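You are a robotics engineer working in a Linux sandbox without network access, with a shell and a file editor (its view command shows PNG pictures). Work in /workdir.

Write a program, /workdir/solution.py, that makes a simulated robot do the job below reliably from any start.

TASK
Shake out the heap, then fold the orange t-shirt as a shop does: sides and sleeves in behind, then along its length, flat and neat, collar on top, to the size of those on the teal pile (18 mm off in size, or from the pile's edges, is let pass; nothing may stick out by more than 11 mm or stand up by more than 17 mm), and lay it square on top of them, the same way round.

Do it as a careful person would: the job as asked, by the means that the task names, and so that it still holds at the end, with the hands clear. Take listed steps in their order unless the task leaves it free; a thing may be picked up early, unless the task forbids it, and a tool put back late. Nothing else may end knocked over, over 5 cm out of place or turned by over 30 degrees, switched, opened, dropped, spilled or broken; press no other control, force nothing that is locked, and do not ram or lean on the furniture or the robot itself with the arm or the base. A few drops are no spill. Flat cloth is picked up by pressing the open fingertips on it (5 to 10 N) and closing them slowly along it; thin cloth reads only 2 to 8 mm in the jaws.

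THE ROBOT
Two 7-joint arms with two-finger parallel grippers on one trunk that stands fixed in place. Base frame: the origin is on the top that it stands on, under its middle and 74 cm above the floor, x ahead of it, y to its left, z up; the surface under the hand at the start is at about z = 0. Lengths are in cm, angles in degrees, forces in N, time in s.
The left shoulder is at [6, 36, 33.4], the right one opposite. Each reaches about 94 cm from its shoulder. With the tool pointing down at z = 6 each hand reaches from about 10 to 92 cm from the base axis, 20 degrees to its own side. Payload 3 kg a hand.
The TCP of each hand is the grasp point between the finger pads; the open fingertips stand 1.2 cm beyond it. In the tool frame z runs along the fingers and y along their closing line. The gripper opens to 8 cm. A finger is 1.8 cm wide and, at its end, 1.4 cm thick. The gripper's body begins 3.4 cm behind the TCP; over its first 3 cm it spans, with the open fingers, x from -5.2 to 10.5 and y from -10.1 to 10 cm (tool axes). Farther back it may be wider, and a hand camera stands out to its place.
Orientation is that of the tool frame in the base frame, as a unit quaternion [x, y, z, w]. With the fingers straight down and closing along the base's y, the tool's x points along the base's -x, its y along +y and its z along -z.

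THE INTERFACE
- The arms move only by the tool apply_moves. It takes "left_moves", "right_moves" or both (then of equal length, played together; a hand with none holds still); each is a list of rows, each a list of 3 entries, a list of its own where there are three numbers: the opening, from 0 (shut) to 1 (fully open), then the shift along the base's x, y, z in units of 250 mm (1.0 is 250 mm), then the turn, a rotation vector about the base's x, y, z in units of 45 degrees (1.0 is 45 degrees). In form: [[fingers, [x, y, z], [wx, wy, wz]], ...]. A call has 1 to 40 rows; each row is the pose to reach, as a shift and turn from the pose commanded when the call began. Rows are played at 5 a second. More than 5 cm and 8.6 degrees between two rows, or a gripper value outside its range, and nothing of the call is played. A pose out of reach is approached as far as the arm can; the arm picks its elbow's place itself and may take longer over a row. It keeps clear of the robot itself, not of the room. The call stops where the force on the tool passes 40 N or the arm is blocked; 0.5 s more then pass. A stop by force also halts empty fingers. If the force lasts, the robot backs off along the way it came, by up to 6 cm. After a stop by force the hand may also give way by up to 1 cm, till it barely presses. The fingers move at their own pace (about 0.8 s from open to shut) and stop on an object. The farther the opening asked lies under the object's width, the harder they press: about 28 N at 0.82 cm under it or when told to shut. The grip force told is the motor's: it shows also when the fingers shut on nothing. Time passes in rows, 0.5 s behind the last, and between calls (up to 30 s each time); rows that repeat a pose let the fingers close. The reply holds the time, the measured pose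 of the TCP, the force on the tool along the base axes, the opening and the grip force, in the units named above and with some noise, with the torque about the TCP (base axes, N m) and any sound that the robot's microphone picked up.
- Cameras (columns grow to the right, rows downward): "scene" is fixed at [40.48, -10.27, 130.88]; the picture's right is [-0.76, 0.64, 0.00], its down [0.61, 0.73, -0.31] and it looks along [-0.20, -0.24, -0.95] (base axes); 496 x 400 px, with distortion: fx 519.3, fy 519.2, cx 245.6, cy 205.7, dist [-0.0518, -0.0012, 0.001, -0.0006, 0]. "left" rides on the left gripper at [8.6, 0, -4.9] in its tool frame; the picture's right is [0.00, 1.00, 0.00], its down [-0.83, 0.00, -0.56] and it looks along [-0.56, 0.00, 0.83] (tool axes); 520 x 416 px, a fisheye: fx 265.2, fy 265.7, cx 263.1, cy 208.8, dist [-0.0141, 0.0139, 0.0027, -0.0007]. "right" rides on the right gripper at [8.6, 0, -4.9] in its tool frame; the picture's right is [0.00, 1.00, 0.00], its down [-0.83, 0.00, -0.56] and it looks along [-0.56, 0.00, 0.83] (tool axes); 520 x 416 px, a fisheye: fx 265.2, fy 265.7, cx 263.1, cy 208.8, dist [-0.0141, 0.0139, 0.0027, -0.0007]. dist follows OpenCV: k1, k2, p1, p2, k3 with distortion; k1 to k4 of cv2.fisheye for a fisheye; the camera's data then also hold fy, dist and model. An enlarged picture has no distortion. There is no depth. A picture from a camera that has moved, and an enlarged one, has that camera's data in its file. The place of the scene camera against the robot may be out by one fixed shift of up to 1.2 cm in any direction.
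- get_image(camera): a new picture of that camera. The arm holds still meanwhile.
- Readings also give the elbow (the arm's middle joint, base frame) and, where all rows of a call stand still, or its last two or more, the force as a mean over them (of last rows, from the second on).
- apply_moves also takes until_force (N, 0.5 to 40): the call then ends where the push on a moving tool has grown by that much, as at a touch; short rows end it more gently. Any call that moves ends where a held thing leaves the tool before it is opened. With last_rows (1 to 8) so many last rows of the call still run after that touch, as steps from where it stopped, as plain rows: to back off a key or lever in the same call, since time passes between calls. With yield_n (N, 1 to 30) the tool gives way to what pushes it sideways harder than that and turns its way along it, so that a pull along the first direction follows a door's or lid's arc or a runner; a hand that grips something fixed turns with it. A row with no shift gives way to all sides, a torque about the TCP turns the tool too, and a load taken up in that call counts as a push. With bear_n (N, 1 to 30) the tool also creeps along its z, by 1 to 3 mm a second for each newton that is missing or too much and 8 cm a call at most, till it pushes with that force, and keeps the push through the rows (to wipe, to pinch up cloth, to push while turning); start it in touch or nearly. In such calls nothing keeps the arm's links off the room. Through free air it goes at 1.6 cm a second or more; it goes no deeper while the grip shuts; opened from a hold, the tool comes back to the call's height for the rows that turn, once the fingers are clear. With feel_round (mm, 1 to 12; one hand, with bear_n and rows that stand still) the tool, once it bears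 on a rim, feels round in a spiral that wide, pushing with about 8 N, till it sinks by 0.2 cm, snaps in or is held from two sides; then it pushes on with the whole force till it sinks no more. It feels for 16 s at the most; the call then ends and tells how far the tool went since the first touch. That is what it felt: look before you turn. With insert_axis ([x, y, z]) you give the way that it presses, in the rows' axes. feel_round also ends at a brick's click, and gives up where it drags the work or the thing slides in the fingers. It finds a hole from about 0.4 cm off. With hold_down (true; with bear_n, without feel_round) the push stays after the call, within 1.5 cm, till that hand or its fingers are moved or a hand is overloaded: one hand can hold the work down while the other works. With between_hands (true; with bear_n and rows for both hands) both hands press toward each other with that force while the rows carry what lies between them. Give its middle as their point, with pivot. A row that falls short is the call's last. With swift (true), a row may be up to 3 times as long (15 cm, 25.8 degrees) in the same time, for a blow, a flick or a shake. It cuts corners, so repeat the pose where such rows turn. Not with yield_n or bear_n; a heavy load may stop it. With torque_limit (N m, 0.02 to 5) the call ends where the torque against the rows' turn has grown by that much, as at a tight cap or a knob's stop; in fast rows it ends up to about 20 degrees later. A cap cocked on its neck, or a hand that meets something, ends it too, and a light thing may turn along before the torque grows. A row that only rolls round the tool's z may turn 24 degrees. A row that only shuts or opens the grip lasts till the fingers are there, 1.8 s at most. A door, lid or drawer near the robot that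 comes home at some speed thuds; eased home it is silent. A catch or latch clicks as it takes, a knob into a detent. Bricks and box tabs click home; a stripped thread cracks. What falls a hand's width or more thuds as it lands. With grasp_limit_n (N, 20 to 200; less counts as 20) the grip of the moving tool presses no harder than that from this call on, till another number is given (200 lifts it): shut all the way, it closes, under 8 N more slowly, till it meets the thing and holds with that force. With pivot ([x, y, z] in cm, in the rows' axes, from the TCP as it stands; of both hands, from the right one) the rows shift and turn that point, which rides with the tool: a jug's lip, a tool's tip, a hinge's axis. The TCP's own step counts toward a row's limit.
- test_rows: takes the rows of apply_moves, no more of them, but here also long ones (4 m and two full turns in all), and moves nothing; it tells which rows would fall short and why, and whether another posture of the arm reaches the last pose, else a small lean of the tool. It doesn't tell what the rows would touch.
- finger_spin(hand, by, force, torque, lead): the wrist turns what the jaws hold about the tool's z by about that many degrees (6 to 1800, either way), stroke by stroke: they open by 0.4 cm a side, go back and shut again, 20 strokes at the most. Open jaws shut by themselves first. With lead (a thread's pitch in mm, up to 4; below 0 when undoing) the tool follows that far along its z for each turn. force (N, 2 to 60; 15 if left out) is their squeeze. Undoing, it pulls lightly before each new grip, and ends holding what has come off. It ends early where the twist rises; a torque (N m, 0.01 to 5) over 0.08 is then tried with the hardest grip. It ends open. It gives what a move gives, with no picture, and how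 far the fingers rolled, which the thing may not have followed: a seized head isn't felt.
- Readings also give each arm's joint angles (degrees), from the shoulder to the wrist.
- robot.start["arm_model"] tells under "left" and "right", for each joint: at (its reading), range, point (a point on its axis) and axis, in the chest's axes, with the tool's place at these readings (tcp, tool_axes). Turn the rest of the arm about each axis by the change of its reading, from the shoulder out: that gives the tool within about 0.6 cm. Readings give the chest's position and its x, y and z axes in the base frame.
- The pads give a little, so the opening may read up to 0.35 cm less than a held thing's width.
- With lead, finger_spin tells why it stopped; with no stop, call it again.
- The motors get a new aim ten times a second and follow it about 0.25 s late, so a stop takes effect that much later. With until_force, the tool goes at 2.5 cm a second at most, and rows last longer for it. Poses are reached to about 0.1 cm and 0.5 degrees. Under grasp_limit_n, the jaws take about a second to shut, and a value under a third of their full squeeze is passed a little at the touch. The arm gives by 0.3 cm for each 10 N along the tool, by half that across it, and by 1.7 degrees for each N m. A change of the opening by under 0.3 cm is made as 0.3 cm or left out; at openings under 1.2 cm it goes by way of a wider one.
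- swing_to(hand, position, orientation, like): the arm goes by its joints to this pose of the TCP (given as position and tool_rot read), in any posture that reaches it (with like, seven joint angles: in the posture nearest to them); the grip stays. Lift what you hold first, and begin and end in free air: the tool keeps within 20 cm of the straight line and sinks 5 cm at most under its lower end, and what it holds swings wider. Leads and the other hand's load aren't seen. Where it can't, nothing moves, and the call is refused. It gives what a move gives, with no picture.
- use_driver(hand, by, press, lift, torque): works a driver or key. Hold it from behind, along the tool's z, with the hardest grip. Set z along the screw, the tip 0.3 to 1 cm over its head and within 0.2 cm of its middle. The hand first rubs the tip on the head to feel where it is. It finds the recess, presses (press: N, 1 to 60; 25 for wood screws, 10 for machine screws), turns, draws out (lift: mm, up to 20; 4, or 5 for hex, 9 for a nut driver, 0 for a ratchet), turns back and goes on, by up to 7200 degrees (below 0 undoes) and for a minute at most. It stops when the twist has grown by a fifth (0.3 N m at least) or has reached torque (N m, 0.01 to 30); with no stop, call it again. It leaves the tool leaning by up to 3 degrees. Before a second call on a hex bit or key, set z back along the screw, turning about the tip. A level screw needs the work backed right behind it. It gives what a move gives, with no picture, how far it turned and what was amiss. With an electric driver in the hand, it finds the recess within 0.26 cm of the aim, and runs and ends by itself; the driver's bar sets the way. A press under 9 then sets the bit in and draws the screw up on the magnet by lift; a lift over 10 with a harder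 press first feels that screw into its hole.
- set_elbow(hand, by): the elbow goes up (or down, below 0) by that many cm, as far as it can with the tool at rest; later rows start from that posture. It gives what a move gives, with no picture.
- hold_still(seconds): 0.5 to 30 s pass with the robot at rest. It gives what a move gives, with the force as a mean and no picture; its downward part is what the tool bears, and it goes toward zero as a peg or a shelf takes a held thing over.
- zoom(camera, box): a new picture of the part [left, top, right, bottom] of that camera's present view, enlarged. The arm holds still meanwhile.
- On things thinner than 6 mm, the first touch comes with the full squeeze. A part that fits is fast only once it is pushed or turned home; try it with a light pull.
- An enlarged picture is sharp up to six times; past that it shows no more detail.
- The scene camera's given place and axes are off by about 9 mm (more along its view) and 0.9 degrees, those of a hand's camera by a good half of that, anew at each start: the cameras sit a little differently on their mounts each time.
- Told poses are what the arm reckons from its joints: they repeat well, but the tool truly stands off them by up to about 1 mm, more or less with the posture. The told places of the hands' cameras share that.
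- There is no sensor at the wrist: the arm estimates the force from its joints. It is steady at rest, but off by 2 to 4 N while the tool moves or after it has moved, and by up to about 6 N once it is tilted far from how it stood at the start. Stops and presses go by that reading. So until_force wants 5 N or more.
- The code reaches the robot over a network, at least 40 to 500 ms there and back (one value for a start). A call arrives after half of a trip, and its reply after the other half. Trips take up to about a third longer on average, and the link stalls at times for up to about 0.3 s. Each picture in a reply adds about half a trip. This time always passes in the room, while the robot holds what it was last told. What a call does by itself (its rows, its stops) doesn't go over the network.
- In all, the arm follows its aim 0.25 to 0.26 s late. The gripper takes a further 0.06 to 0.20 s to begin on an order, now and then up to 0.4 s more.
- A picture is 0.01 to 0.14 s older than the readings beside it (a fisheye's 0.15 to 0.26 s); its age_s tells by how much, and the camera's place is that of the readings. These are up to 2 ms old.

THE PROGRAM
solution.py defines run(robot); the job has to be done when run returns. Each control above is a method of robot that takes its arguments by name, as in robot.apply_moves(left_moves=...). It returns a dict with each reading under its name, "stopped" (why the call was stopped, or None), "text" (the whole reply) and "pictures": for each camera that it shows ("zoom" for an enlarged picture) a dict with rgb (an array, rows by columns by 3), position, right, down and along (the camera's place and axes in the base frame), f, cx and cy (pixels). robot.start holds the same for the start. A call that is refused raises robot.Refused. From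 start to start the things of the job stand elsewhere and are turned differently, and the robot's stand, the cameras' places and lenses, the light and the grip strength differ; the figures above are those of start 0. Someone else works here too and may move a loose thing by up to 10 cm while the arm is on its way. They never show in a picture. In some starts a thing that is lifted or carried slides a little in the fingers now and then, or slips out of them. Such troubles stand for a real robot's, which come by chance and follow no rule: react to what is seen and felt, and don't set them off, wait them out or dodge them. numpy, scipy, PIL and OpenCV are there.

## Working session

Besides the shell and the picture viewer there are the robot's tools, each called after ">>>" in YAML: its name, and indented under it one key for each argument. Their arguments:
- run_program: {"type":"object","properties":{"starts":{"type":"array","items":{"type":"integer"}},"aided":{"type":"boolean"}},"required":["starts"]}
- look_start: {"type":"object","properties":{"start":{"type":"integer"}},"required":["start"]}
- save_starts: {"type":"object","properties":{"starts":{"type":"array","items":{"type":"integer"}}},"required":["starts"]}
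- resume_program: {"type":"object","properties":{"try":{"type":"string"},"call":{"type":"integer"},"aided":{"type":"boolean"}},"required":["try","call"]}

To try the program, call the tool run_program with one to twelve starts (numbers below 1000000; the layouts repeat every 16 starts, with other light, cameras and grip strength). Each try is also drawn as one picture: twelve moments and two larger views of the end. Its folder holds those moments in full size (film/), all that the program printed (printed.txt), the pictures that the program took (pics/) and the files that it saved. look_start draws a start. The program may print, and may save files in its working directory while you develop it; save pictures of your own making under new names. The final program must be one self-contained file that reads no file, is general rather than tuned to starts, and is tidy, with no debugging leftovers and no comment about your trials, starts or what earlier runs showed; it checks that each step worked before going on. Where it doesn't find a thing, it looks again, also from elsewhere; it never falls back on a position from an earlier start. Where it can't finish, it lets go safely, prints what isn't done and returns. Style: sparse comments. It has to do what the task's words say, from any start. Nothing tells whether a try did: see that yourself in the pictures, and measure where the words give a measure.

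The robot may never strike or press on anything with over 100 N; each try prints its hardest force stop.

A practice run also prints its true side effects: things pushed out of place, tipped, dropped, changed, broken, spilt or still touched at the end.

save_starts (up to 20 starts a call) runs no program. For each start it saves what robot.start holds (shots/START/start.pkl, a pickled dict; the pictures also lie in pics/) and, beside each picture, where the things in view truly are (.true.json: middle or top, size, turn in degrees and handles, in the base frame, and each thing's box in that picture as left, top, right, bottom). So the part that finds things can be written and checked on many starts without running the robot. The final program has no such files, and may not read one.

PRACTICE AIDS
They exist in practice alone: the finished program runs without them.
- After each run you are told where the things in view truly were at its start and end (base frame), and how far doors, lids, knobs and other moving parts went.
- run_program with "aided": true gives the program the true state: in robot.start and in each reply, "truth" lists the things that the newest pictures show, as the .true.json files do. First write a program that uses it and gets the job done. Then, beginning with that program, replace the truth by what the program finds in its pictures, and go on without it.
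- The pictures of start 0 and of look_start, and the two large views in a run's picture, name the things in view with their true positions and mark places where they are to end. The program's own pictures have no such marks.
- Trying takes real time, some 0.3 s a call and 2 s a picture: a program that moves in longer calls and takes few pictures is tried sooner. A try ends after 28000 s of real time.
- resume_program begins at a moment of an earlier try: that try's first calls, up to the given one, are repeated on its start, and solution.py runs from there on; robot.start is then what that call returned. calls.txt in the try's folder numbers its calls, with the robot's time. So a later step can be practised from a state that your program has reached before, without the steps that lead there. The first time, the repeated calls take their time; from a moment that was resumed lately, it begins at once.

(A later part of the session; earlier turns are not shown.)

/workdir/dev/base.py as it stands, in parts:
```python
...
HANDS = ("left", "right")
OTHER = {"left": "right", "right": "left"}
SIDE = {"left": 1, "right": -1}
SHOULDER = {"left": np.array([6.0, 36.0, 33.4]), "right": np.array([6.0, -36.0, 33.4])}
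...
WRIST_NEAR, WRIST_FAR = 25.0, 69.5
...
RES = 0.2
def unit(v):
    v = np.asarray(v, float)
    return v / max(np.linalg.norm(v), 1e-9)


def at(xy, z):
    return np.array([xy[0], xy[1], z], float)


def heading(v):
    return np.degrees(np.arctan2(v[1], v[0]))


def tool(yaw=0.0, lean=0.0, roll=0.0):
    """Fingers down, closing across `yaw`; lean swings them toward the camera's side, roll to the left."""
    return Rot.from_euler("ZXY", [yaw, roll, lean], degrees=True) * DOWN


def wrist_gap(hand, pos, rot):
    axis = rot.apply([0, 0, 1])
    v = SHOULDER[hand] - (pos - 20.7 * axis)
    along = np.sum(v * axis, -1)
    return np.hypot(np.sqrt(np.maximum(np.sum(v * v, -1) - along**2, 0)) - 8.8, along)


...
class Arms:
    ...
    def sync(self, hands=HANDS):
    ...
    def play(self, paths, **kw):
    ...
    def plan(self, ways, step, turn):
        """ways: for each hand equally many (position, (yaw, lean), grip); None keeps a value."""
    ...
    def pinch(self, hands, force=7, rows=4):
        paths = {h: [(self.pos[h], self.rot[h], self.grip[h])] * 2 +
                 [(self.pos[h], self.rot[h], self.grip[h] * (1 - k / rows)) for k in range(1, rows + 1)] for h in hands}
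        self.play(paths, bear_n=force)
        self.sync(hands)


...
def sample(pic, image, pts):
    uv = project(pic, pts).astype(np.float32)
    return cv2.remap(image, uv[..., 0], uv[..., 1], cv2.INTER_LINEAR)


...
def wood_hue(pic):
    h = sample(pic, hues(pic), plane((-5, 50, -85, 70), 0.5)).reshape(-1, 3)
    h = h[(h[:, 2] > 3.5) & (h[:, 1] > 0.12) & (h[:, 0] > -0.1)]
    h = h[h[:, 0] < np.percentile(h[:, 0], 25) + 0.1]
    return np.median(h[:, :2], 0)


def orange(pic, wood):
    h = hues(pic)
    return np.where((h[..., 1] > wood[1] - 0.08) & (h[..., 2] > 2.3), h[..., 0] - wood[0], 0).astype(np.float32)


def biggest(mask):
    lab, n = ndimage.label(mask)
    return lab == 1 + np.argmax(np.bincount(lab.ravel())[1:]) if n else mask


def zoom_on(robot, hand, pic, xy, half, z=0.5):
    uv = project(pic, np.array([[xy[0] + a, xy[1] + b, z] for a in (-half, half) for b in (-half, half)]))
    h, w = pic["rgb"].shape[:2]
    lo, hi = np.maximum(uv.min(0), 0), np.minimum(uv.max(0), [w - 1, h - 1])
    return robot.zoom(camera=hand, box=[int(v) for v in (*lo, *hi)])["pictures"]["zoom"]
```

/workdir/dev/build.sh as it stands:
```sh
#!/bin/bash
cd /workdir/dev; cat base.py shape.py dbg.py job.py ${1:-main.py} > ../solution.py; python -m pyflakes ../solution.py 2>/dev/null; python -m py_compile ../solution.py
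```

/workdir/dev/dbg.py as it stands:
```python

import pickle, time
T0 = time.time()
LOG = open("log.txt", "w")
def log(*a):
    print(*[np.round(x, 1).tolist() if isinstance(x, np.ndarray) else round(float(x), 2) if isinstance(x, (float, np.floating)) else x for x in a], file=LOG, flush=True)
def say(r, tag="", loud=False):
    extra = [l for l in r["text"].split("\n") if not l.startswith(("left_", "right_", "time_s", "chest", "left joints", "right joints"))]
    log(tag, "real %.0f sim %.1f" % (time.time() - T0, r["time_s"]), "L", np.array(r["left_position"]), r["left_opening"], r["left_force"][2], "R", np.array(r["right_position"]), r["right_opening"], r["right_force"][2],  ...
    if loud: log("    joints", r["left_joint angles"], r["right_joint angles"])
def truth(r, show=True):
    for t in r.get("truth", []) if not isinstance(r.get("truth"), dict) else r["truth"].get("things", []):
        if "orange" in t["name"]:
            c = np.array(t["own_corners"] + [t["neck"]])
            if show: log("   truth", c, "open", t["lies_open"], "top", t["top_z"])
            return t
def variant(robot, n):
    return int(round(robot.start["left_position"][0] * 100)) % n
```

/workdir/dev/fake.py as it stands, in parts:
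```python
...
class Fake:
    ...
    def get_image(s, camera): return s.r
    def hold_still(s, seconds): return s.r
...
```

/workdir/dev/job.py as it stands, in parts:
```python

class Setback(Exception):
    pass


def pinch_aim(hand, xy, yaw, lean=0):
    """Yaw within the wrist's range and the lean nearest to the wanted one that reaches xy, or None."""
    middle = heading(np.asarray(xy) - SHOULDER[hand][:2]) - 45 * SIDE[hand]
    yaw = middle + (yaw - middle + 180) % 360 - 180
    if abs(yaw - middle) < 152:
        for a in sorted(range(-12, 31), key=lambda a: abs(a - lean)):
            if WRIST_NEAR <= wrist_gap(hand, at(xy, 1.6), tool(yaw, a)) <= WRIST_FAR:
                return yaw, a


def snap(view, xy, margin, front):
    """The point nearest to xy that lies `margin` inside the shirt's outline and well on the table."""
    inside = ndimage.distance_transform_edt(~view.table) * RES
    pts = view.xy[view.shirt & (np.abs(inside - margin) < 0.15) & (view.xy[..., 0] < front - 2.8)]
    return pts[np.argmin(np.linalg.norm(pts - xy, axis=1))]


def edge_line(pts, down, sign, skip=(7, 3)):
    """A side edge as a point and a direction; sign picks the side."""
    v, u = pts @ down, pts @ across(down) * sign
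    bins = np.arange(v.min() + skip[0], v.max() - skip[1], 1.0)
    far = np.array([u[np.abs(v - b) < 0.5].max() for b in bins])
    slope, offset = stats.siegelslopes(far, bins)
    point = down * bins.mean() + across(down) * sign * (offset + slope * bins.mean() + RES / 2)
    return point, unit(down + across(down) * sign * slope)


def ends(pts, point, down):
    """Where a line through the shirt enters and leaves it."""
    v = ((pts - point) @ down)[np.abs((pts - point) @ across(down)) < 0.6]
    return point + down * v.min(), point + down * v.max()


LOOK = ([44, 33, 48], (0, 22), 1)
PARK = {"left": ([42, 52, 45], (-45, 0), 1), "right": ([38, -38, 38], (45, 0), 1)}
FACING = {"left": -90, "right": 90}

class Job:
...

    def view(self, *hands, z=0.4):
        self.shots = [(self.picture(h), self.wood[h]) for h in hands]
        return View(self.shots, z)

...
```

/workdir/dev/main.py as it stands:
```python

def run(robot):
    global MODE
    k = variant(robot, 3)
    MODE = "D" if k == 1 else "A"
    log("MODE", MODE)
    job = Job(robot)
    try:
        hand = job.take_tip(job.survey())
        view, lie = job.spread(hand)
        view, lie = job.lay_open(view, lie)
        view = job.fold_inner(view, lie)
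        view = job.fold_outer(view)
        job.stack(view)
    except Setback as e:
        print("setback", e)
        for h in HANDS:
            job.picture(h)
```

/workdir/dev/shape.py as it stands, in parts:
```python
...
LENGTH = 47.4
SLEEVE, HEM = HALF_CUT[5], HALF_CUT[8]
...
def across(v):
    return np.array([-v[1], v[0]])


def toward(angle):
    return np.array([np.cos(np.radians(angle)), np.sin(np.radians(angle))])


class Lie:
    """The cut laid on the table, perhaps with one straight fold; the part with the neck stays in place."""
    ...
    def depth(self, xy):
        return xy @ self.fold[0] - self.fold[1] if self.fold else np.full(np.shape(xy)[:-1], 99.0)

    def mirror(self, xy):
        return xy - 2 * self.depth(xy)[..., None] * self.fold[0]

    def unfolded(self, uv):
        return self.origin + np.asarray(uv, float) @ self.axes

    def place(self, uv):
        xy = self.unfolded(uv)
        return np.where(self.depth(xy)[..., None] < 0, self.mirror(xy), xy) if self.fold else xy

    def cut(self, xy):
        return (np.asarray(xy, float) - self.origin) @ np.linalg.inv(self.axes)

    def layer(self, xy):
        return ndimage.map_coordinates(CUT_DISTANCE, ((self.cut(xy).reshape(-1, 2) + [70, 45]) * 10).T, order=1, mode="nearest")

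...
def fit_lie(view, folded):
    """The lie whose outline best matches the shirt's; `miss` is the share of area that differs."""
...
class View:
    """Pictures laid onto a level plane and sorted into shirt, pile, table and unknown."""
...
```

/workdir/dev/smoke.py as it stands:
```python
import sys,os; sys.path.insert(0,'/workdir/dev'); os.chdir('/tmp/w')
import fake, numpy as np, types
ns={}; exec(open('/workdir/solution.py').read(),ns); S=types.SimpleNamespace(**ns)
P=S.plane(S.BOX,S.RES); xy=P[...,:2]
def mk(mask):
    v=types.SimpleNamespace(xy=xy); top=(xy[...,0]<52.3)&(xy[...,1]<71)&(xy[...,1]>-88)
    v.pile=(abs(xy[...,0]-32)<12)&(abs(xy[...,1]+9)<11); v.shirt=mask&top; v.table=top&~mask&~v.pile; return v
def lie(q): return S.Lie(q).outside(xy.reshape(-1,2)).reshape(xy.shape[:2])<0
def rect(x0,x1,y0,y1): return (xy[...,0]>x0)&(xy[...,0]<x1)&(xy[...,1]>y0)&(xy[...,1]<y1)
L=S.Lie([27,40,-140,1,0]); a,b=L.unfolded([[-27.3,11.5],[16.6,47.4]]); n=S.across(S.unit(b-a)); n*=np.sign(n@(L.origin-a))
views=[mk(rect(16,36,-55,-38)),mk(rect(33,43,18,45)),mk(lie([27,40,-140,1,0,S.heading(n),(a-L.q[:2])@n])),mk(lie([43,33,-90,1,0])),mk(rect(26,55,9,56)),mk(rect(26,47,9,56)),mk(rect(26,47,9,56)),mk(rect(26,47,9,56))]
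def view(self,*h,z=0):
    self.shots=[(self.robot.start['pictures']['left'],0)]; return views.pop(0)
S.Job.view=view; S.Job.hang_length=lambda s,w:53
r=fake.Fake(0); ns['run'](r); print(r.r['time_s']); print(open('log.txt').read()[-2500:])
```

View /workdir/pics/a.png

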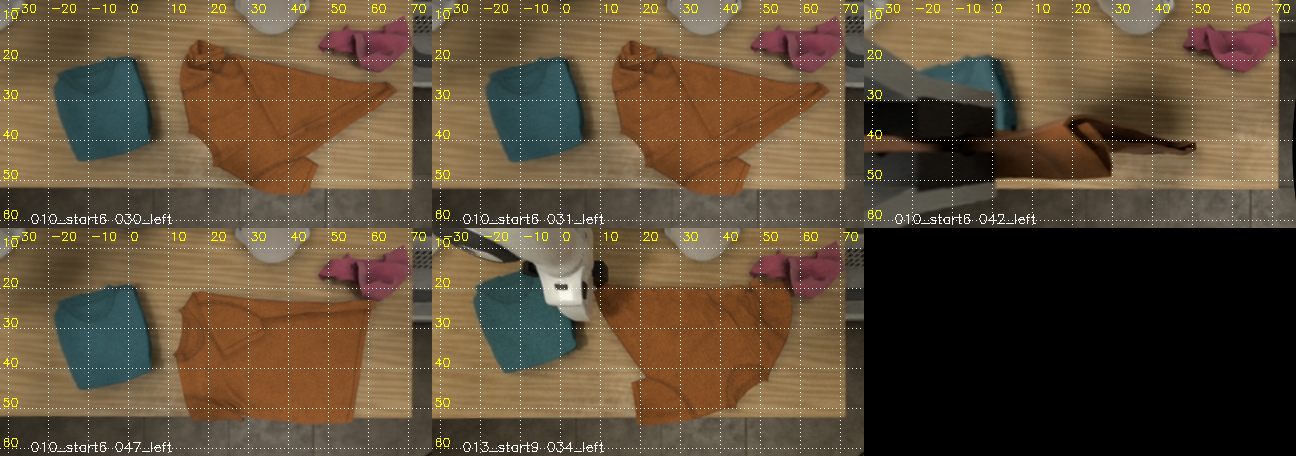

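```bash
cd /workdir; python - <<'E'
s=open('dev/job_old.py').read()
head='''

class Setback(Exception):
    pass


def wrapped(hand, xy, yaw):
    """The same yaw, counted from the middle of the wrist's range, and how far from that middle it is."""
    middle = heading(np.asarray(xy)[:2] - SHOULDER[hand][:2]) - 45 * SIDE[hand]
    off = (yaw - middle + 180) % 360 - 180
    return middle + off, abs(off)


def pinch_aim(hand, xy, yaw, lean=0):
    """The (yaw, lean) nearest to the wanted one with which the hand reaches xy, or None."""
    for change in (0, 180, 20, -20, 200, 160, 45, -45, 225, 135, 70, -70, 250, 110):
        turned, off = wrapped(hand, xy, yaw + change)
        for a in sorted(range(-12, 31), key=lambda a: abs(a - lean)) if off < 152 else ():
            if WRIST_NEAR <= wrist_gap(hand, at(xy, 1.6), tool(turned, a)) <= WRIST_FAR:
                return turned, a


def snap(view, xy, margin, front):
    """The point nearest to xy that lies `margin` inside the shirt's outline and well on the table."""
    inside = ndimage.distance_transform_edt(~view.table) * RES
    pts = view.xy[view.shirt & (np.abs(inside - margin) < 0.15) & (view.xy[..., 0] < front - 2.8)]
    return pts[np.argmin(np.linalg.norm(pts - xy, axis=1))]


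def edge_line(pts, down, sign, skip=(7, 3)):
    """A side edge as a point and a direction; sign picks the side."""
    v, u = pts @ down, pts @ across(down) * sign
    bins = np.arange(v.min() + skip[0], v.max() - skip[1], 1.0)
    far = np.array([u[np.abs(v - b) < 0.5].max() for b in bins])
    slope, offset = stats.siegelslopes(far, bins)
    point = down * bins.mean() + across(down) * sign * (offset + slope * bins.mean() + RES / 2)
    return point, unit(down + across(down) * sign * slope)


def ends(pts, point, down):
    """Where a line through the shirt enters and leaves it."""
    v = ((pts - point) @ down)[np.abs((pts - point) @ across(down)) < 0.6]
    return point + down * v.min(), point + down * v.max()


class Strip:
    """The shirt with both sides folded in, measured along its middle."""

    def __init__(self, view, down, skip=(6, 3)):
        self.pts = view.xy[view.shirt]
        self.edges = [edge_line(self.pts, down, s, skip) for s in (1, -1)]
        self.down = unit(self.edges[0][1] + self.edges[1][1])
        self.side = across(self.down)
        v = self.pts @ self.down
        self.top, self.bottom = v.min(), v.max()

    def edge(self, k, v):
        point, along = self.edges[k]
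        return point + along * (v - point @ self.down) / (along @ self.down)

    def middle(self, v):
        return (self.edge(0, v) + self.edge(1, v)) / 2

    def width(self, v):
        return (self.edge(0, v) - self.edge(1, v)) @ self.side

    def end(self, v, u, k):
        return ends(self.pts, self.middle(v) + u * self.side, self.down)[k]


LOOK = ([44, 33, 48], (0, 22), 1)
PARK = {"left": ([42, 52, 45], (-45, 0), 1), "right": ([38, -38, 38], (45, 0), 1)}
FACING = {"left": -90, "right": 90}
LEFTWARD = np.array([0, 1.0])


class Job:
    def __init__(self, robot):
        self.robot, self.arms, self.wood = robot, Arms(robot), {}

    def go(self, step=4.5, turn=7.5, **ways):
        if not self.arms.go(step, turn, **ways):
            raise Setback(self.arms.last["stopped"] or "a place was out of reach")

    def picture(self, hand):
        reply = self.robot.get_image(camera=hand)
        truth(reply)
        pic = reply["pictures"][hand]
        if hand not in self.wood:
            self.wood[hand] = wood_hue(pic)
        return pic

    def view(self, *hands, z=0.4):
        self.shots = [(self.picture(h), self.wood[h]) for h in hands]
        return View(self.shots, z)

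    def look(self, z=0.4):
        self.go(left=[LOOK, ()], right=[PARK["right"], ()])
        return self.view("left", z=z)

    def holds(self, hand):
        return self.arms.grip[hand] == 0 and self.arms.last[hand + "_opening"] > 0.12

    def take(self, opening=0.5, top=0.4, above=12, force=7, **spots):
        """Pinch the cloth at each hand's (xy, aim)."""
        arms = self.arms
        if any(aim is None for _, aim in spots.values()):
            raise Setback("the cloth lies out of reach")
        for attempt in range(3):
            self.go(**{h: [(at(xy, top + above), aim, opening), (at(xy, top + 4),), (at(xy, top + 1.7),)] for h, (xy, aim) in spots.items()})
            arms.pinch(list(spots), force, rows=4)
            say(arms.last, "pinch %.2f %d" % (opening, force))
            spots = {h: s for h, s in spots.items() if not self.holds(h)}
            if not spots:
                return
            opening, above = min(1, opening + 0.15), 4
            self.go(**{h: [(arms.pos[h] + [0, 0, 3],), (None, None, opening)] for h in spots})
        raise Setback("the cloth would not come between the fingers")

    def release(self, *hands, opening=0.35):
        arms = self.arms
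        self.go(**{h: [(None, None, opening)] for h in hands})
        self.go(**{h: [(arms.pos[h] + [0, 0, 3],), (arms.pos[h] + [0, 0, 14],)] for h in hands})

    def shake(self, *hands, depth=9):
        arms = self.arms
        if not arms.play({h: [(arms.pos[h] - [0, 0, depth * s], arms.rot[h], 0) for s in (1, 0, 1, 0, 0)] for h in hands}, swift=True):
            raise Setback("the shake was cut short")

    def survey(self):
        self.go(left=[LOOK, ()], right=[([36, -45, 35], (0, 20), 1), ()])
        view = self.view("left", "right")
        self.front = np.percentile([view.xy[column, j, 0].max() for j, column in enumerate(view.table.T) if column.any()], 50)
        self.pile_left = view.xy[view.pile][:, 1].max()
        log("front", self.front, "pile left", self.pile_left)
        return view

    def take_tip(self, view):
        pts = view.xy[view.shirt]
        d = unit([1, 0.55])
        xy = pts[np.argmax(pts @ d)] - 1.2 * d
        log("tip", xy)
        aim = pinch_aim("right", xy, heading(d), 10)
        self.go(right=[(at(xy + 3 * d, 16), aim)])
        self.take(right=(xy, aim))
        self.go(right=[(at(xy + [4, 0], 62), (45, 0))], left=[PARK["left"]])

    def hang_length(self, watcher):
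        pic, pos = self.picture(watcher), self.arms.pos[OTHER[watcher]]
        side = at(across(unit((pos - pic["position"])[:2])), 0)
        S, Z = np.meshgrid(np.arange(-25, 25, RES), np.arange(0, pos[2], RES))
        P = at(pos, 0) + S[..., None] * side + Z[..., None] * np.array([0, 0, 1])
        seen = biggest(ndimage.binary_opening(sample(pic, orange(pic, self.wood[watcher]), P) > 0.15, iterations=2))
        if not seen.any():
            raise Setback("nothing hangs from the hand")
        return pos[2] - Z[seen].min()

    def take_lowest(self):
        """Shake the shirt from the right hand, trail its lowest tip on the table and pinch that with the left."""
        self.go(right=[([38, 20, 66], (90, 0))], left=[([40, 66, 42], (-90, -38), 1)])
        self.shake("right")
        self.robot.hold_still(seconds=0.8)
        length = self.hang_length("left")
        log("length", length)
        self.go(right=[([38, 36, length + 3],), ([38, 6, max(length - 24, 12)],)])
        self.go(left=[([38, 40, 22], (-90, 0), 0.6), ()])
        view = self.view("left")
        pts = view.xy[view.shirt]
        tip = pts[pts[:, 1] > pts[:, 1].max() - 1].mean(0)
        xy = tip + 1.8 * unit(pts[np.linalg.norm(pts - tip, axis=1) < 5].mean(0) - tip)
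        log("tail", tip, xy)
        self.take(0.55, left=(xy, pinch_aim("left", xy, -90)))
        return length

    def lay_diagonal(self, length):
        span = min(length - 1, 51)
        yr = max(self.pile_left, 8)
        yl = yr + span
        self.go(left=[([40, 40, 40], (-90, 0)), ([40, yl, 45],)], right=[([40, 5, 40], (90, 0)), ([40, yr, 45],)])
        self.shake(*HANDS, depth=7)
        self.go(left=[([54, yl, 31],), ([26, yl, 4.5],), ([23, yl - 0.4, 3.2],)], right=[([52, yr, 31],), ([20, yr, 4.5],), ([16.5, yr, 3.2], (90, 5))])
        say(self.arms.last, "diagonal")
        self.release(*HANDS)

    def free_side(self, view, lie):
        """A shoulder and the hem corner of the same side that both lie bare and in reach."""
        for s in (1, -1):
            top, hem = lie.place([[s * 14, 5.8], [s * 15, 45.6]])
            log("side", s, top, hem, lie.layer(lie.mirror(top)))
            if lie.layer(lie.mirror(top)) > 0 and lie.depth(lie.unfolded([s * 14, 5.8])) > 8 and hem[1] > top[1] + 12:
                return snap(view, top, 1.9, self.front), snap(view, hem + 2 * unit(hem - top), 1.5, self.front)

    def spread(self):
        for attempt in range(3):
            self.lay_diagonal(self.take_lowest())
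            view = self.look()
            lie = fit_lie(view, True)
            log("lie", lie.q, "miss", lie.miss)
            side = self.free_side(view, lie) if lie.miss < 0.15 else None
            if side:
                return lie, side
            xy = snap(view, min(lie.place([SLEEVE, SLEEVE * [-1, 1]]), key=lambda p: p[1]), 1.5, self.front)
            self.take(right=(xy, pinch_aim("right", xy, 90)))
            self.go(right=[([36, 15, 60], (90, 0))], left=[PARK["left"]])
        raise Setback("the shirt would not open")

    def lay_inward(self, top, hem, aims, height, x_top, x_hem, y):
        """Hang the shirt between both hands and trail it onto the table toward the robot."""
        span = np.linalg.norm(hem - top) + V["taut"]
        arms = self.arms

        def both(x, z, skew=0.0):
            return {"right": [x - skew / 2, y, z], "left": [x + skew / 2, y + np.sqrt(span**2 - skew**2), z]}

        def ways(*places):
            return {h: [(p[h], aims[h]) for p in places] for h in HANDS}

        self.go(**{h: [(arms.pos[h] + [0, 0, 8],)] for h in HANDS})
        self.go(**ways(both(42, height)))
        self.shake(*HANDS, depth=6)
        x, skew = (x_top + x_hem) / 2, x_hem - x_top
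        self.go(step=3.5, **ways(both(x + height - 11, height - 9, skew), both(x + 3, 4.5, skew), both(x, 2.8, skew)))
        say(arms.last, "laid", True)
        self.release(*HANDS)

    def collar_y(self):
        return np.clip(self.pile_left + 8, 10, 17.5)

    def lay_open(self, lie, top, hem):
        """Hold the shirt by one side and lay it out flat, collar to the right."""
        aims = {"right": pinch_aim("right", top, heading(lie.down) - 90), "left": pinch_aim("left", hem, -100)}
        log("open grips", top, hem, lie.cut(top), aims)
        self.take(right=(top, aims["right"]), left=(hem, aims["left"]))
        turn = (90 - heading(lie.down) + 180) % 360 - 180
        aims = {"right": (aims["right"][0] + turn, 0), "left": (np.clip(aims["left"][0] + 30, -90, 100), 0)}
        grip = lie.cut(top)
        hem = top + np.linalg.norm(np.array([15, 45.6]) - np.abs(grip)) * LEFTWARD
        self.lay_inward(top, hem, aims, 48, 22, 23, self.collar_y() + grip[1])
        view = self.look()
        lie = fit_lie(view, False)
        log("open", lie.q, "miss", lie.miss)
        zoom_on(self.robot, "left", self.shots[0][0], lie.place([0, 3]), 10)
        return view, lie

    def flip(self, view, lie):
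        """Lift the shirt by the far fold line and lay it face down with that side folded in."""
        a, b = lie.place([[-HALF_TOP, 3], [-HALF_HEM, LENGTH]])
        down = unit(b - a)
        top, hem = ends(view.xy[view.shirt], a, down)
        top, hem = top + 2.0 * down, hem - V["hem_in"] * down
        aims = {"right": pinch_aim("right", top, heading(down)), "left": pinch_aim("left", hem, heading(-down) + V["hem_yaw"])}
        log("flip grips", top, hem, aims)
        self.take(V["opening"], force=V["force"], right=(top, aims["right"]), left=(hem, aims["left"]))
        aims = {h: (aims[h][0] + 83 - heading(down), 0) for h in HANDS}
        self.lay_inward(top, hem, aims, 44, 17.5, 22.5, self.collar_y() + 4.5)
        return self.look(0.6)

    def fold_outer(self, view):
        pts = view.xy[view.shirt]
        point, down = edge_line(pts, LEFTWARD, 1)
        out = -across(down)
        w = (self.front - 4.0 - point[0] + 13 * down[0]) / out[0]
        sleeve = ends(pts, point + out * min(w, 31), down)[0] + V["sleeve_in"] * down
        hem = ends(pts, point + out * 23, down)[1] - 1.7 * down
        hem = ends(pts, hem, out)[1] - 1.2 * out
        hem = hem - out * max(0, hem[0] - self.front + 3.2)
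        log("inner edge", point, heading(down), "sleeve", sleeve, (sleeve - point) @ out, "hem", hem, (hem - point) @ out)
        self.take(0.45, right=(sleeve, pinch_aim("right", sleeve, heading(down))), left=(hem, pinch_aim("left", hem, heading(-down))))

        def way(xy, width):
            flap = (xy - point) @ out - width
            height = max(1.4 * flap, V["lift"])
            return [(at(xy - 0.5 * flap * out, 1.6 + 0.8 * height),), (at(xy - 1.2 * flap * out, 1.6 + height),),
                    (at(xy - 1.8 * flap * out, 1.6 + 0.55 * height),), (at(xy - 2 * flap * out, 3),)]

        self.go(step=2.5, right=way(sleeve, 2 * HALF_TOP), left=way(hem, 2 * HALF_HEM))
        say(self.arms.last, "outer")
        self.release(*HANDS)
        return self.look(0.9)

    def slide(self, **moves):
        """Press on the cloth with open fingers and slide it over the table; each hand has (from, to, aim)."""
        arms = self.arms
        self.go(**{h: [(at(a, 12), aim, 0.7), (at(a, 3),)] for h, (a, b, aim) in moves.items()})
        rows, _ = arms.plan({h: [(), (), (), (at(b, 3),), ()] for h, (a, b, aim) in moves.items()}, 1.5, 5)
        arms.play(rows, bear_n=5)
        arms.sync(moves)
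        say(arms.last, "slid")
        self.go(**{h: [(arms.pos[h] + [0, 0, 12],)] for h in moves})

    def measure(self, view, tag):
        s = Strip(view, LEFTWARD)
        log(tag, "widths", s.width(s.top + 4), s.width(s.bottom - 2), "length", s.bottom - s.top, "heading", heading(s.down), "ends", s.middle(s.top), s.middle(s.bottom))
        return s

    def shift_strip(self, view):
        s = self.measure(view, "strip")
        y = self.pile_left + 3
        moves = {}
        for h, v in (("right", 9), ("left", 40)):
            a = s.middle(s.top + v) - 6 * s.side
            moves[h] = (a, np.array([38 + 6, y + v]), pinch_aim(h, a, 0))
        self.slide(**moves)
        return self.look(0.9)

    def find_pile(self):
        self.go(left=[([38, -8, 42], (0, 25), 1), ()], right=[([30, -60, 40], (20, 0)), ()])
        view = self.view("left", z=3.6)
        pts = view.xy[view.pile].astype(np.float32)
        centre, size, angle = cv2.minAreaRect(pts)
        down = toward((angle + 45) % 90 - 45)
        zoom_on(self.robot, "left", self.shots[0][0], centre, 17, 4)
        log("pile", np.array(centre), np.array(size), heading(down) + 90)
        return np.array(centre), down


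HALF_TOP, HALF_HEM = 10.5, 10.0
V = dict(taut=0.5, hem_in=2.0, hem_yaw=0, opening=0.5, force=7, sleeve_in=2.5, lift=8)
'''
open('dev/job.py','w').write(head)
open('dev/main.py','w').write('''
def run(robot):
    k = layout(robot)
    V["opening"] = (0.45, 0.6, 0.8)[k % 3]
    V["force"] = (7, 11)[k // 3 % 2]
    if k >= 6:
        V.update(hem_yaw=90, hem_in=1.0)
    V["sleeve_in"] = (2.5, 5)[k % 2]
    log("V", V)
    job = Job(robot)
    try:
        job.take_tip(job.survey())
        lie, side = job.spread()
        view, lie = job.lay_open(lie, *side)
        view = job.flip(view, lie)
        view = job.fold_outer(view)
        view = job.shift_strip(view)
        job.measure(view, "shifted")
    except Setback as e:
        print("setback", e)
        log("SETBACK", e)
        for h in HANDS:
            job.picture(h)
''')
d=open('dev/dbg.py').read()
d+='''def layout(robot):
    xs = [(59.15,-0.55),(55.27,-9.09),(54.71,-3.2),(48.54,-0.15),(57.44,-8.75),(57.2,-1.37),(55.18,-2.21),(58.31,-9.5),(55.11,-10.98),(53.91,-4.26),(50.91,-7.19),(55.03,-10.11),(57.56,-7.01),(61.16,-4.0),(52.08,-0.86),(54.95,-10.65)]
    return int(np.argmin(np.linalg.norm(np.array(xs) - robot.start["left_position"][:2], axis=1)))
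'''
open('dev/dbg.py','w').write(d)
s=open('dev/smoke.py').read()
i=s.index('L=S.Lie(');j=s.index('def view')
s=s[:i]+'''L=S.Lie([27,33,132,1,0]); a,b=L.unfolded([[27.3,11.5],[-16.6,47.4]]); n=S.across(S.unit(b-a)); n*=np.sign(n@(L.origin-a))
views=[mk(rect(16,36,-55,-38)),mk(rect(33,43,18,45)),mk(lie([27,33,132,1,0,S.heading(n),(a-L.q[:2])@n])),mk(lie([37,38,90,1,0])),mk(lie([30.5,38,83,1,0,-7,-10.3])),mk(rect(19,40,14,61)),mk(rect(28,48,9,56)),mk(rect(26,47,9,56)),mk(rect(26,47,9,56))]
'''+s[j:]
open('dev/smoke.py','w').write(s)
E
dev/build.sh; mkdir -p /tmp/w; time python dev/smoke.py 2>&1 | cut -c1-250
```

```text
120.2
V {'taut': 0.5, 'hem_in': 2.0, 'hem_yaw': 0, 'opening': 0.45, 'force': 7, 'sleeve_in': 2.5, 'lift': 8}
front 52.2 pile left 1.8
tip [34.7, -38.8]
pinch 0.50 7 real 0 sim 8.6 L [44.0, 33.0, 48.0] 8.0 0.0 R [34.7, -38.8, 2.1] 0.4 0.0  
length 53
tail [37.9, 44.4] [37.9, 42.6]
pinch 0.55 7 real 0 sim 28.2 L [37.9, 42.6, 2.1] 0.4 0.0 R [38.0, 6.0, 29.0] 0.4 0.0  
diagonal real 0 sim 37.8 L [23.0, 58.6, 3.2] 0.4 0.0 R [16.5, 8.0, 3.2] 0.4 0.0  
lie [27.0, 33.0, 132.0, 1.0, 0.0, -8.7, -7.8] miss 0.0
side 1 [28.6, 10.3] [38.0, 33.6] [9.899999618530273]
open grips [28.6, 10.2] [41.8, 40.4] [14.1, 5.7] {'right': (np.float64(41.98575814522766), 0), 'left': (np.float64(-100.0), 0)}
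pinch 0.50 7 real 2 sim 50.4 L [41.8, 40.4, 2.1] 0.4 0.0 R [28.6, 10.2, 2.1] 0.4 0.0  
laid real 2 sim 61.4 L [23.0, 56.1, 2.8] 0.4 0.0 R [22.0, 15.7, 2.8] 0.4 0.0  
    joints [30.2, 18.8, 4.9, 99.6, -1.8, 61.6, 35.6] [6.2, -56.6, -23.6, 163.3, -20.5, 72.2, -0.7]
open [36.9, 37.9, 89.8, 1.0, 0.0] miss 0.0
flip grips [47.3, 18.4] [46.9, 59.6] {'right': (np.float64(90.60779195315214), 0), 'left': (np.float64(-89.39220804684784), 0)}
pinch 0.45 7 real 2 sim 74.0 L [46.9, 59.6, 2.1] 0.4 0.0 R [47.3, 18.4, 2.1] 0.4 0.0  
laid real 2 sim 84.2 L [22.5, 55.9, 2.8] 0.4 0.0 R [17.5, 14.5, 2.8] 0.4 0.0  
    joints [30.2, 18.8, 4.9, 99.6, -1.8, 61.6, 35.6] [6.2, -56.6, -23.6, 163.3, -20.5, 72.2, -0.7]
inner edge [20.4, 40.3] 83.03 sleeve [47.8, 20.8] 29.64 hem [48.5, 58.0] 25.75
pinch 0.45 7 real 3 sim 97.2 L [48.5, 58.0, 2.1] 0.4 0.0 R [47.8, 20.8, 2.1] 0.4 0.0  
outer real 3 sim 101.0 L [37.0, 59.4, 3.0] 0.4 0.0 R [30.7, 22.9, 3.0] 0.4 0.0  
strip widths 21.0 21.0 length 46.8 heading 90.0 ends [29.4, 14.0] [29.4, 60.8]
slid real 3 sim 115.2 L [44.0, 44.8, 3.0] 5.6 0.0 R [44.0, 13.8, 3.0] 5.6 0.0  
shifted widths 20.0 20.0 length 46.8 heading 90.0 ends [37.9, 9.0] [37.9, 55.8]

real	0m4.025s
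user	0m4.309s
sys	0m0.261s
```

```bash
cd /workdir; python - <<'E'
s=open('dev/job.py').read()
s=s.replace('''            if lie.layer(lie.mirror(top)) > 0 and lie.depth(lie.unfolded([s * 14, 5.8])) > 8 and hem[1] > top[1] + 12:''','''            depths = lie.depth(lie.unfolded([[s * 14, 5.8], [s * 15, 45.6]]))
            if lie.layer(lie.mirror(top)) > 0 and depths[0] > 8 and depths[1] > -5 and hem[1] > top[1] + 12:''')
s=s.replace('''            say(arms.last, "pinch %.2f %d" % (opening, force))
''','''            say(arms.last, "pinch %.2f %d" % (opening, force))
            self.pinched.update({h: (xy, across(toward(aim[0])) * opening * 4) for h, (xy, aim) in spots.items()})
''')
s=s.replace("self.robot, self.arms, self.wood = robot, Arms(robot), {}","self.robot, self.arms, self.wood, self.pinched = robot, Arms(robot), {}, {}")
s=s.replace('''    def release(self''','''    def span(self):
        """The length of cloth left between the two pinches."""
        (a, gather_a), (b, gather_b) = self.pinched["left"], self.pinched["right"]
        return np.linalg.norm(a - b) - abs(gather_a @ unit(a - b)) - abs(gather_b @ unit(a - b))

    def release(self''')
s=s.replace('def lay_inward(self, top, hem, aims,','def lay_inward(self, aims,').replace('span = np.linalg.norm(hem - top) + V["taut"]','span = self.span() + V["taut"]\n        log("span", span)')
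s=s.replace('''        grip = lie.cut(top)
        hem = top + np.linalg.norm(np.array([15, 45.6]) - np.abs(grip)) * LEFTWARD
        self.lay_inward(top, hem, aims, 48, 22, 23, self.collar_y() + grip[1])''','''        self.lay_inward(aims, 48, 22, 23, self.collar_y() + lie.cut(top)[1])''')
s=s.replace("self.lay_inward(top, hem, aims, 44,","self.lay_inward(aims, 44,")
open('dev/job.py','w').write(s)
E
dev/build.sh; python dev/smoke.py 2>&1 | cut -c1-250 | grep -E "side|grips|span|laid|Err|SET"
```

```text
side 1 [28.6, 10.3] [38.0, 33.6] [9.899999618530273]
side -1 [49.4, 29.0] [23.5, 59.3] [9.899999618530273]
open grips [49.4, 29.0] [24.4, 58.8] [-14.0, 5.8] {'right': (np.float64(41.98575814522766), -3), 'left': (np.float64(-100.0), -8)}
span 35.87
laid real 2 sim 62.0 L [23.0, 51.6, 2.8] 0.4 0.0 R [22.0, 15.8, 2.8] 0.4 0.0  
flip grips [47.3, 18.4] [46.9, 59.6] {'right': (np.float64(90.60779195315214), 0), 'left': (np.float64(-89.39220804684784), 0)}
span 41.7
laid real 2 sim 84.8 L [22.5, 55.9, 2.8] 0.4 0.0 R [17.5, 14.5, 2.8] 0.4 0.0  
```

```bash
cd /workdir; sed -i 's/    V\["sleeve_in"\] = (2.5, 5)\[k % 2\]/    V["sleeve_in"] = (2.5, 5)[k % 2]\n    V["taut"] = (0.3, 1.3)[k \/\/ 2 % 2]/' dev/main.py; dev/build.sh
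```

```text
(no output)
```

>>> run_program:
  starts: [0,1,2,3,4,5,6,7,8,9,10,11]
  aided: true

```text
start 0: the program ran to its end; ended at 101 s after 36 calls; force stops 0; side effects: none; picture: runs/014_start0/film.png
truly, at the start (base frame, cm): orange t-shirt middle [26.2, -45.4, 3.6], its own corners (two of the hem, then the upper outer ends) [[26.6, -38.1, 0.3], [28.3, -46.6, 2.0], [16.1, -47.0, 0.1], [33.9, -40.0, 0.1]], the middle of its top edge [21.4, -54.7, 0.3], 17% lying open; folded teal t-shirt middle [32.2, -9.6, 3.1], turned 72.0 degrees; folded teal t-shirt middle [31.2, -9.7, 1.0], turned 69.0 degrees
truly, at the end (base frame, cm): orange t-shirt middle [33.2, 28.7, 1.0], its own corners (two of the hem, then the upper outer ends) [[24.4, 28.1, 0.2], [25.4, 49.9, 0.4], [32.3, 14.5, 0.8], [54.3, 19.9, -3.3]], the middle of its top edge [30.7, 10.4, 0.2], 48% lying open
setback the cloth lies out of reach

start 1: the program ran to its end; ended at 149 s after 55 calls; force stops 0; side effects: none; picture: runs/014_start1/film.png
truly, at the start (base frame, cm): orange t-shirt middle [26.2, -45.4, 3.6], its own corners (two of the hem, then the upper outer ends) [[26.6, -38.1, 0.3], [28.3, -46.6, 2.0], [16.1, -47.0, 0.1], [33.9, -40.0, 0.1]], the middle of its top edge [21.4, -54.7, 0.3], 17% lying open; folded teal t-shirt middle [32.4, -6.4, 3.1], turned 115.0 degrees; folded teal t-shirt middle [31.6, -7.3, 1.0], turned 112.0 degrees
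truly, at the end (base frame, cm): orange t-shirt middle [34.2, 30.0, 0.8], its own corners (two of the hem, then the upper outer ends) [[45.6, 47.9, 0.2], [26.2, 51.4, 0.2], [32.5, 23.6, 2.4], [54.2, 20.9, -1.3]], the middle of its top edge [28.3, 12.1, 0.2], 62% lying open
setback the cloth lies out of reach

start 2: the program ran to its end; ended at 56 s after 25 calls; force stops 0; side effects: none; picture: runs/014_start2/film.png
truly, at the start (base frame, cm): orange t-shirt middle [26.2, -45.4, 3.6], its own corners (two of the hem, then the upper outer ends) [[26.6, -38.1, 0.3], [28.3, -46.6, 2.0], [16.1, -47.0, 0.1], [33.9, -40.0, 0.1]], the middle of its top edge [21.4, -54.7, 0.3], 17% lying open; folded teal t-shirt middle [28.8, -6.2, 3.1], turned 95.0 degrees; folded teal t-shirt middle [27.6, -7.0, 1.0], turned 93.0 degrees
truly, at the end (base frame, cm): orange t-shirt middle [27.1, 25.4, 0.8], its own corners (two of the hem, then the upper outer ends) [[30.1, 32.2, 1.2], [15.6, 48.7, 0.9], [45.3, 37.2, 0.1], [16.7, 7.4, 1.3]], the middle of its top edge [39.6, 11.6, 0.3], 60% lying open
setback the cloth lies out of reach

start 3: the program ran to its end; ended at 106 s after 39 calls; force stops 1, the hardest at 40 N; side effects: tee is still touched; picture: runs/014_start3/film.png
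truly, at the start (base frame, cm): orange t-shirt middle [26.2, -45.4, 3.6], its own corners (two of the hem, then the upper outer ends) [[26.6, -38.1, 0.3], [28.3, -46.6, 2.0], [16.1, -47.0, 0.1], [33.9, -40.0, 0.1]], the middle of its top edge [21.4, -54.7, 0.3], 17% lying open; folded teal t-shirt middle [33.7, -15.7, 3.1], turned 91.0 degrees; folded teal t-shirt middle [32.9, -16.2, 1.0], turned 88.0 degrees
truly, at the end (base frame, cm): orange t-shirt middle [35.4, 30.8, 1.2], its own corners (two of the hem, then the upper outer ends) [[47.7, 53.8, 7.6], [24.8, 56.9, 0.2], [35.5, 19.7, 1.2], [54.4, 20.4, -1.3]], the middle of its top edge [29.3, 10.2, 0.2], 69% lying open; folded teal t-shirt middle [33.7, -15.7, 3.1], turned 91.0 degrees; folded teal t-shirt middle [32.9, -16.2, 1.0], turned 88.0 degrees
setback stopped in row 2 (right hand): the held thing left the tool; the commanded pose is now the measured one

start 4: the program ran to its end; ended at 158 s after 59 calls; force stops 0; side effects: none; picture: runs/014_start4/film.png
truly, at the start (base frame, cm): orange t-shirt middle [26.2, -45.4, 3.6], its own corners (two of the hem, then the upper outer ends) [[26.6, -38.1, 0.3], [28.3, -46.6, 2.0], [16.1, -47.0, 0.1], [33.9, -40.0, 0.1]], the middle of its top edge [21.4, -54.7, 0.3], 17% lying open; folded teal t-shirt middle [31.5, -8.3, 3.1], turned 75.0 degrees
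truly, at the end (base frame, cm): orange t-shirt middle [39.0, 26.3, 1.1], its own corners (two of the hem, then the upper outer ends) [[35.3, 47.7, 0.6], [43.7, 51.8, 0.9], [43.9, 21.0, 0.1], [35.6, 10.7, 3.5]], the middle of its top edge [43.2, 7.2, 0.2], 49% lying open

start 5: the program crashed; ended at 80 s after 34 calls; force stops 2, the hardest at 40 N; side effects: none; picture: runs/014_start5/film.png
truly, at the start (base frame, cm): orange t-shirt middle [26.2, -45.4, 3.6], its own corners (two of the hem, then the upper outer ends) [[26.6, -38.1, 0.3], [28.3, -46.6, 2.0], [16.1, -47.0, 0.1], [33.9, -40.0, 0.1]], the middle of its top edge [21.4, -54.7, 0.3], 17% lying open; folded teal t-shirt middle [32.0, -5.3, 3.1], turned 78.0 degrees; folded teal t-shirt middle [31.1, -5.0, 1.0], turned 76.0 degrees
truly, at the end (base frame, cm): orange t-shirt middle [41.3, 21.5, 1.5], its own corners (two of the hem, then the upper outer ends) [[42.1, 21.2, 0.5], [55.7, 29.6, -4.2], [31.4, 23.4, 2.3], [54.8, 14.7, 1.0]], the middle of its top edge [29.2, 12.9, 0.2], 31% lying open
Traceback (most recent call last):
  File "solution.py", line 696, in run
    view = job.flip(view, lie)
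  File "solution.py", line 611, in flip
    top, hem = ends(view.xy[view.shirt], a, down)
               ~~~~^^^^^^^^^^^^^^^^^^^^^^^^^^^^^^
  File "solution.py", line 399, in ends
    return point + down * v.min(), point + down * v.max()
                          ~~~~~^^
ValueError: zero-size array to reduction operation minimum which has no identity

start 6: the program ran to its end; ended at 159 s after 59 calls; force stops 1, the hardest at 40 N; side effects: none; picture: runs/014_start6/film.png
truly, at the start (base frame, cm): orange t-shirt middle [26.2, -45.4, 3.6], its own corners (two of the hem, then the upper outer ends) [[26.6, -38.1, 0.3], [28.3, -46.6, 2.0], [16.1, -47.0, 0.1], [33.9, -40.0, 0.1]], the middle of its top edge [21.4, -54.7, 0.3], 17% lying open; folded teal t-shirt middle [32.5, -4.5, 3.1], turned 107.0 degrees; folded teal t-shirt middle [31.5, -5.8, 1.0], turned 104.0 degrees
truly, at the end (base frame, cm): orange t-shirt middle [39.6, 28.5, 1.0], its own corners (two of the hem, then the upper outer ends) [[35.8, 47.4, 0.6], [44.2, 54.8, 1.2], [44.2, 25.4, 0.1], [34.2, 17.8, 1.5]], the middle of its top edge [47.2, 11.1, 1.1], 46% lying open

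start 7: the program ran to its end; ended at 204 s after 74 calls; force stops 0; side effects: none; picture: runs/014_start7/film.png
truly, at the start (base frame, cm): orange t-shirt middle [26.2, -45.4, 3.6], its own corners (two of the hem, then the upper outer ends) [[26.6, -38.1, 0.3], [28.3, -46.6, 2.0], [16.1, -47.0, 0.1], [33.9, -40.0, 0.1]], the middle of its top edge [21.4, -54.7, 0.3], 17% lying open; folded teal t-shirt middle [33.7, -8.3, 3.1], turned 92.0 degrees; folded teal t-shirt middle [32.8, -8.8, 1.0], turned 90.0 degrees
truly, at the end (base frame, cm): orange t-shirt middle [34.5, 28.1, 1.0], its own corners (two of the hem, then the upper outer ends) [[42.6, 49.2, 0.7], [20.3, 51.5, 1.1], [33.7, 17.4, 2.7], [54.9, 13.9, -1.2]], the middle of its top edge [28.7, 9.6, 0.2], 58% lying open
setback the cloth lies out of reach

start 8: the program ran to its end; ended at 78 s after 36 calls; force stops 1, the hardest at 40 N; side effects: none; picture: runs/014_start8/film.png
truly, at the start (base frame, cm): orange t-shirt middle [26.2, -45.4, 3.6], its own corners (two of the hem, then the upper outer ends) [[26.6, -38.1, 0.3], [28.3, -46.6, 2.0], [16.1, -47.0, 0.1], [33.9, -40.0, 0.1]], the middle of its top edge [21.4, -54.7, 0.3], 17% lying open; folded teal t-shirt middle [29.1, -6.9, 3.1], turned 117.0 degrees; folded teal t-shirt middle [28.4, -7.7, 1.0], turned 114.0 degrees
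truly, at the end (base frame, cm): orange t-shirt middle [28.0, 26.0, 0.7], its own corners (two of the hem, then the upper outer ends) [[30.8, 32.7, 0.6], [18.3, 55.1, 0.2], [52.2, 35.5, 1.0], [16.5, 7.7, 1.3]], the middle of its top edge [40.4, 11.1, 0.2], 67% lying open
setback the cloth lies out of reach

start 9: the program ran to its end; ended at 110 s after 39 calls; force stops 0; side effects: tee is still touched; picture: runs/014_start9/film.png
truly, at the start (base frame, cm): orange t-shirt middle [26.2, -45.4, 3.6], its own corners (two of the hem, then the upper outer ends) [[26.6, -38.1, 0.3], [28.3, -46.6, 2.0], [16.1, -47.0, 0.1], [33.9, -40.0, 0.1]], the middle of its top edge [21.4, -54.7, 0.3], 17% lying open; folded teal t-shirt middle [27.8, -6.1, 3.1], turned 111.0 degrees; folded teal t-shirt middle [27.0, -7.2, 1.0], turned 108.0 degrees
truly, at the end (base frame, cm): orange t-shirt middle [36.5, 32.3, 1.2], its own corners (two of the hem, then the upper outer ends) [[50.2, 53.1, 7.6], [23.5, 57.2, 0.2], [35.5, 22.5, 0.5], [54.0, 21.3, -2.2]], the middle of its top edge [30.8, 11.1, 0.2], 72% lying open; folded teal t-shirt middle [27.8, -6.1, 3.1], turned 111.0 degrees; folded teal t-shirt middle [27.0, -7.2, 1.0], turned 108.0 degrees
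setback stopped in row 2 (right hand): the held thing left the tool; the commanded pose is now the measured one

start 10: the program crashed; ended at 120 s after 44 calls; force stops 0; side effects: none; picture: runs/014_start10/film.png
truly, at the start (base frame, cm): orange t-shirt middle [26.2, -45.4, 3.6], its own corners (two of the hem, then the upper outer ends) [[26.6, -38.1, 0.3], [28.3, -46.6, 2.0], [16.1, -47.0, 0.1], [33.9, -40.0, 0.1]], the middle of its top edge [21.4, -54.7, 0.3], 17% lying open; folded teal t-shirt middle [29.6, -9.3, 3.1], turned 78.0 degrees; folded teal t-shirt middle [28.7, -9.0, 1.0], turned 75.0 degrees
truly, at the end (base frame, cm): orange t-shirt middle [32.3, 30.5, 0.6], its own corners (two of the hem, then the upper outer ends) [[25.2, 52.4, 0.6], [45.3, 57.3, 0.2], [35.2, 26.0, 0.1], [22.0, 17.7, 1.2]], the middle of its top edge [34.9, 9.8, 0.2], 71% lying open
Traceback (most recent call last):
  File "solution.py", line 697, in run
    view = job.fold_outer(view)
  File "solution.py", line 625, in fold_outer
    sleeve = ends(pts, point + out * min(w, 31), down)[0] + V["sleeve_in"] * down
             ~~~~^^^^^^^^^^^^^^^^^^^^^^^^^^^^^^^^^^^^^
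  File "solution.py", line 399, in ends
    return point + down * v.min(), point + down * v.max()
                          ~~~~~^^
ValueError: zero-size array to reduction operation minimum which has no identity

start 11: the program ran to its end; ended at 167 s after 56 calls; force stops 0; side effects: none; picture: runs/014_start11/film.png
truly, at the start (base frame, cm): orange t-shirt middle [26.2, -45.4, 3.6], its own corners (two of the hem, then the upper outer ends) [[26.6, -38.1, 0.3], [28.3, -46.6, 2.0], [16.1, -47.0, 0.1], [33.9, -40.0, 0.1]], the middle of its top edge [21.4, -54.7, 0.3], 17% lying open; folded teal t-shirt middle [30.3, -5.4, 3.1], turned 116.0 degrees; folded teal t-shirt middle [29.6, -6.2, 1.0], turned 113.0 degrees
truly, at the end (base frame, cm): orange t-shirt middle [39.9, 30.0, 1.0], its own corners (two of the hem, then the upper outer ends) [[34.8, 48.4, 1.8], [38.4, 55.6, 1.3], [44.3, 28.3, 0.1], [30.2, 15.0, 1.9]], the middle of its top edge [49.1, 13.9, 0.2], 46% lying open
```

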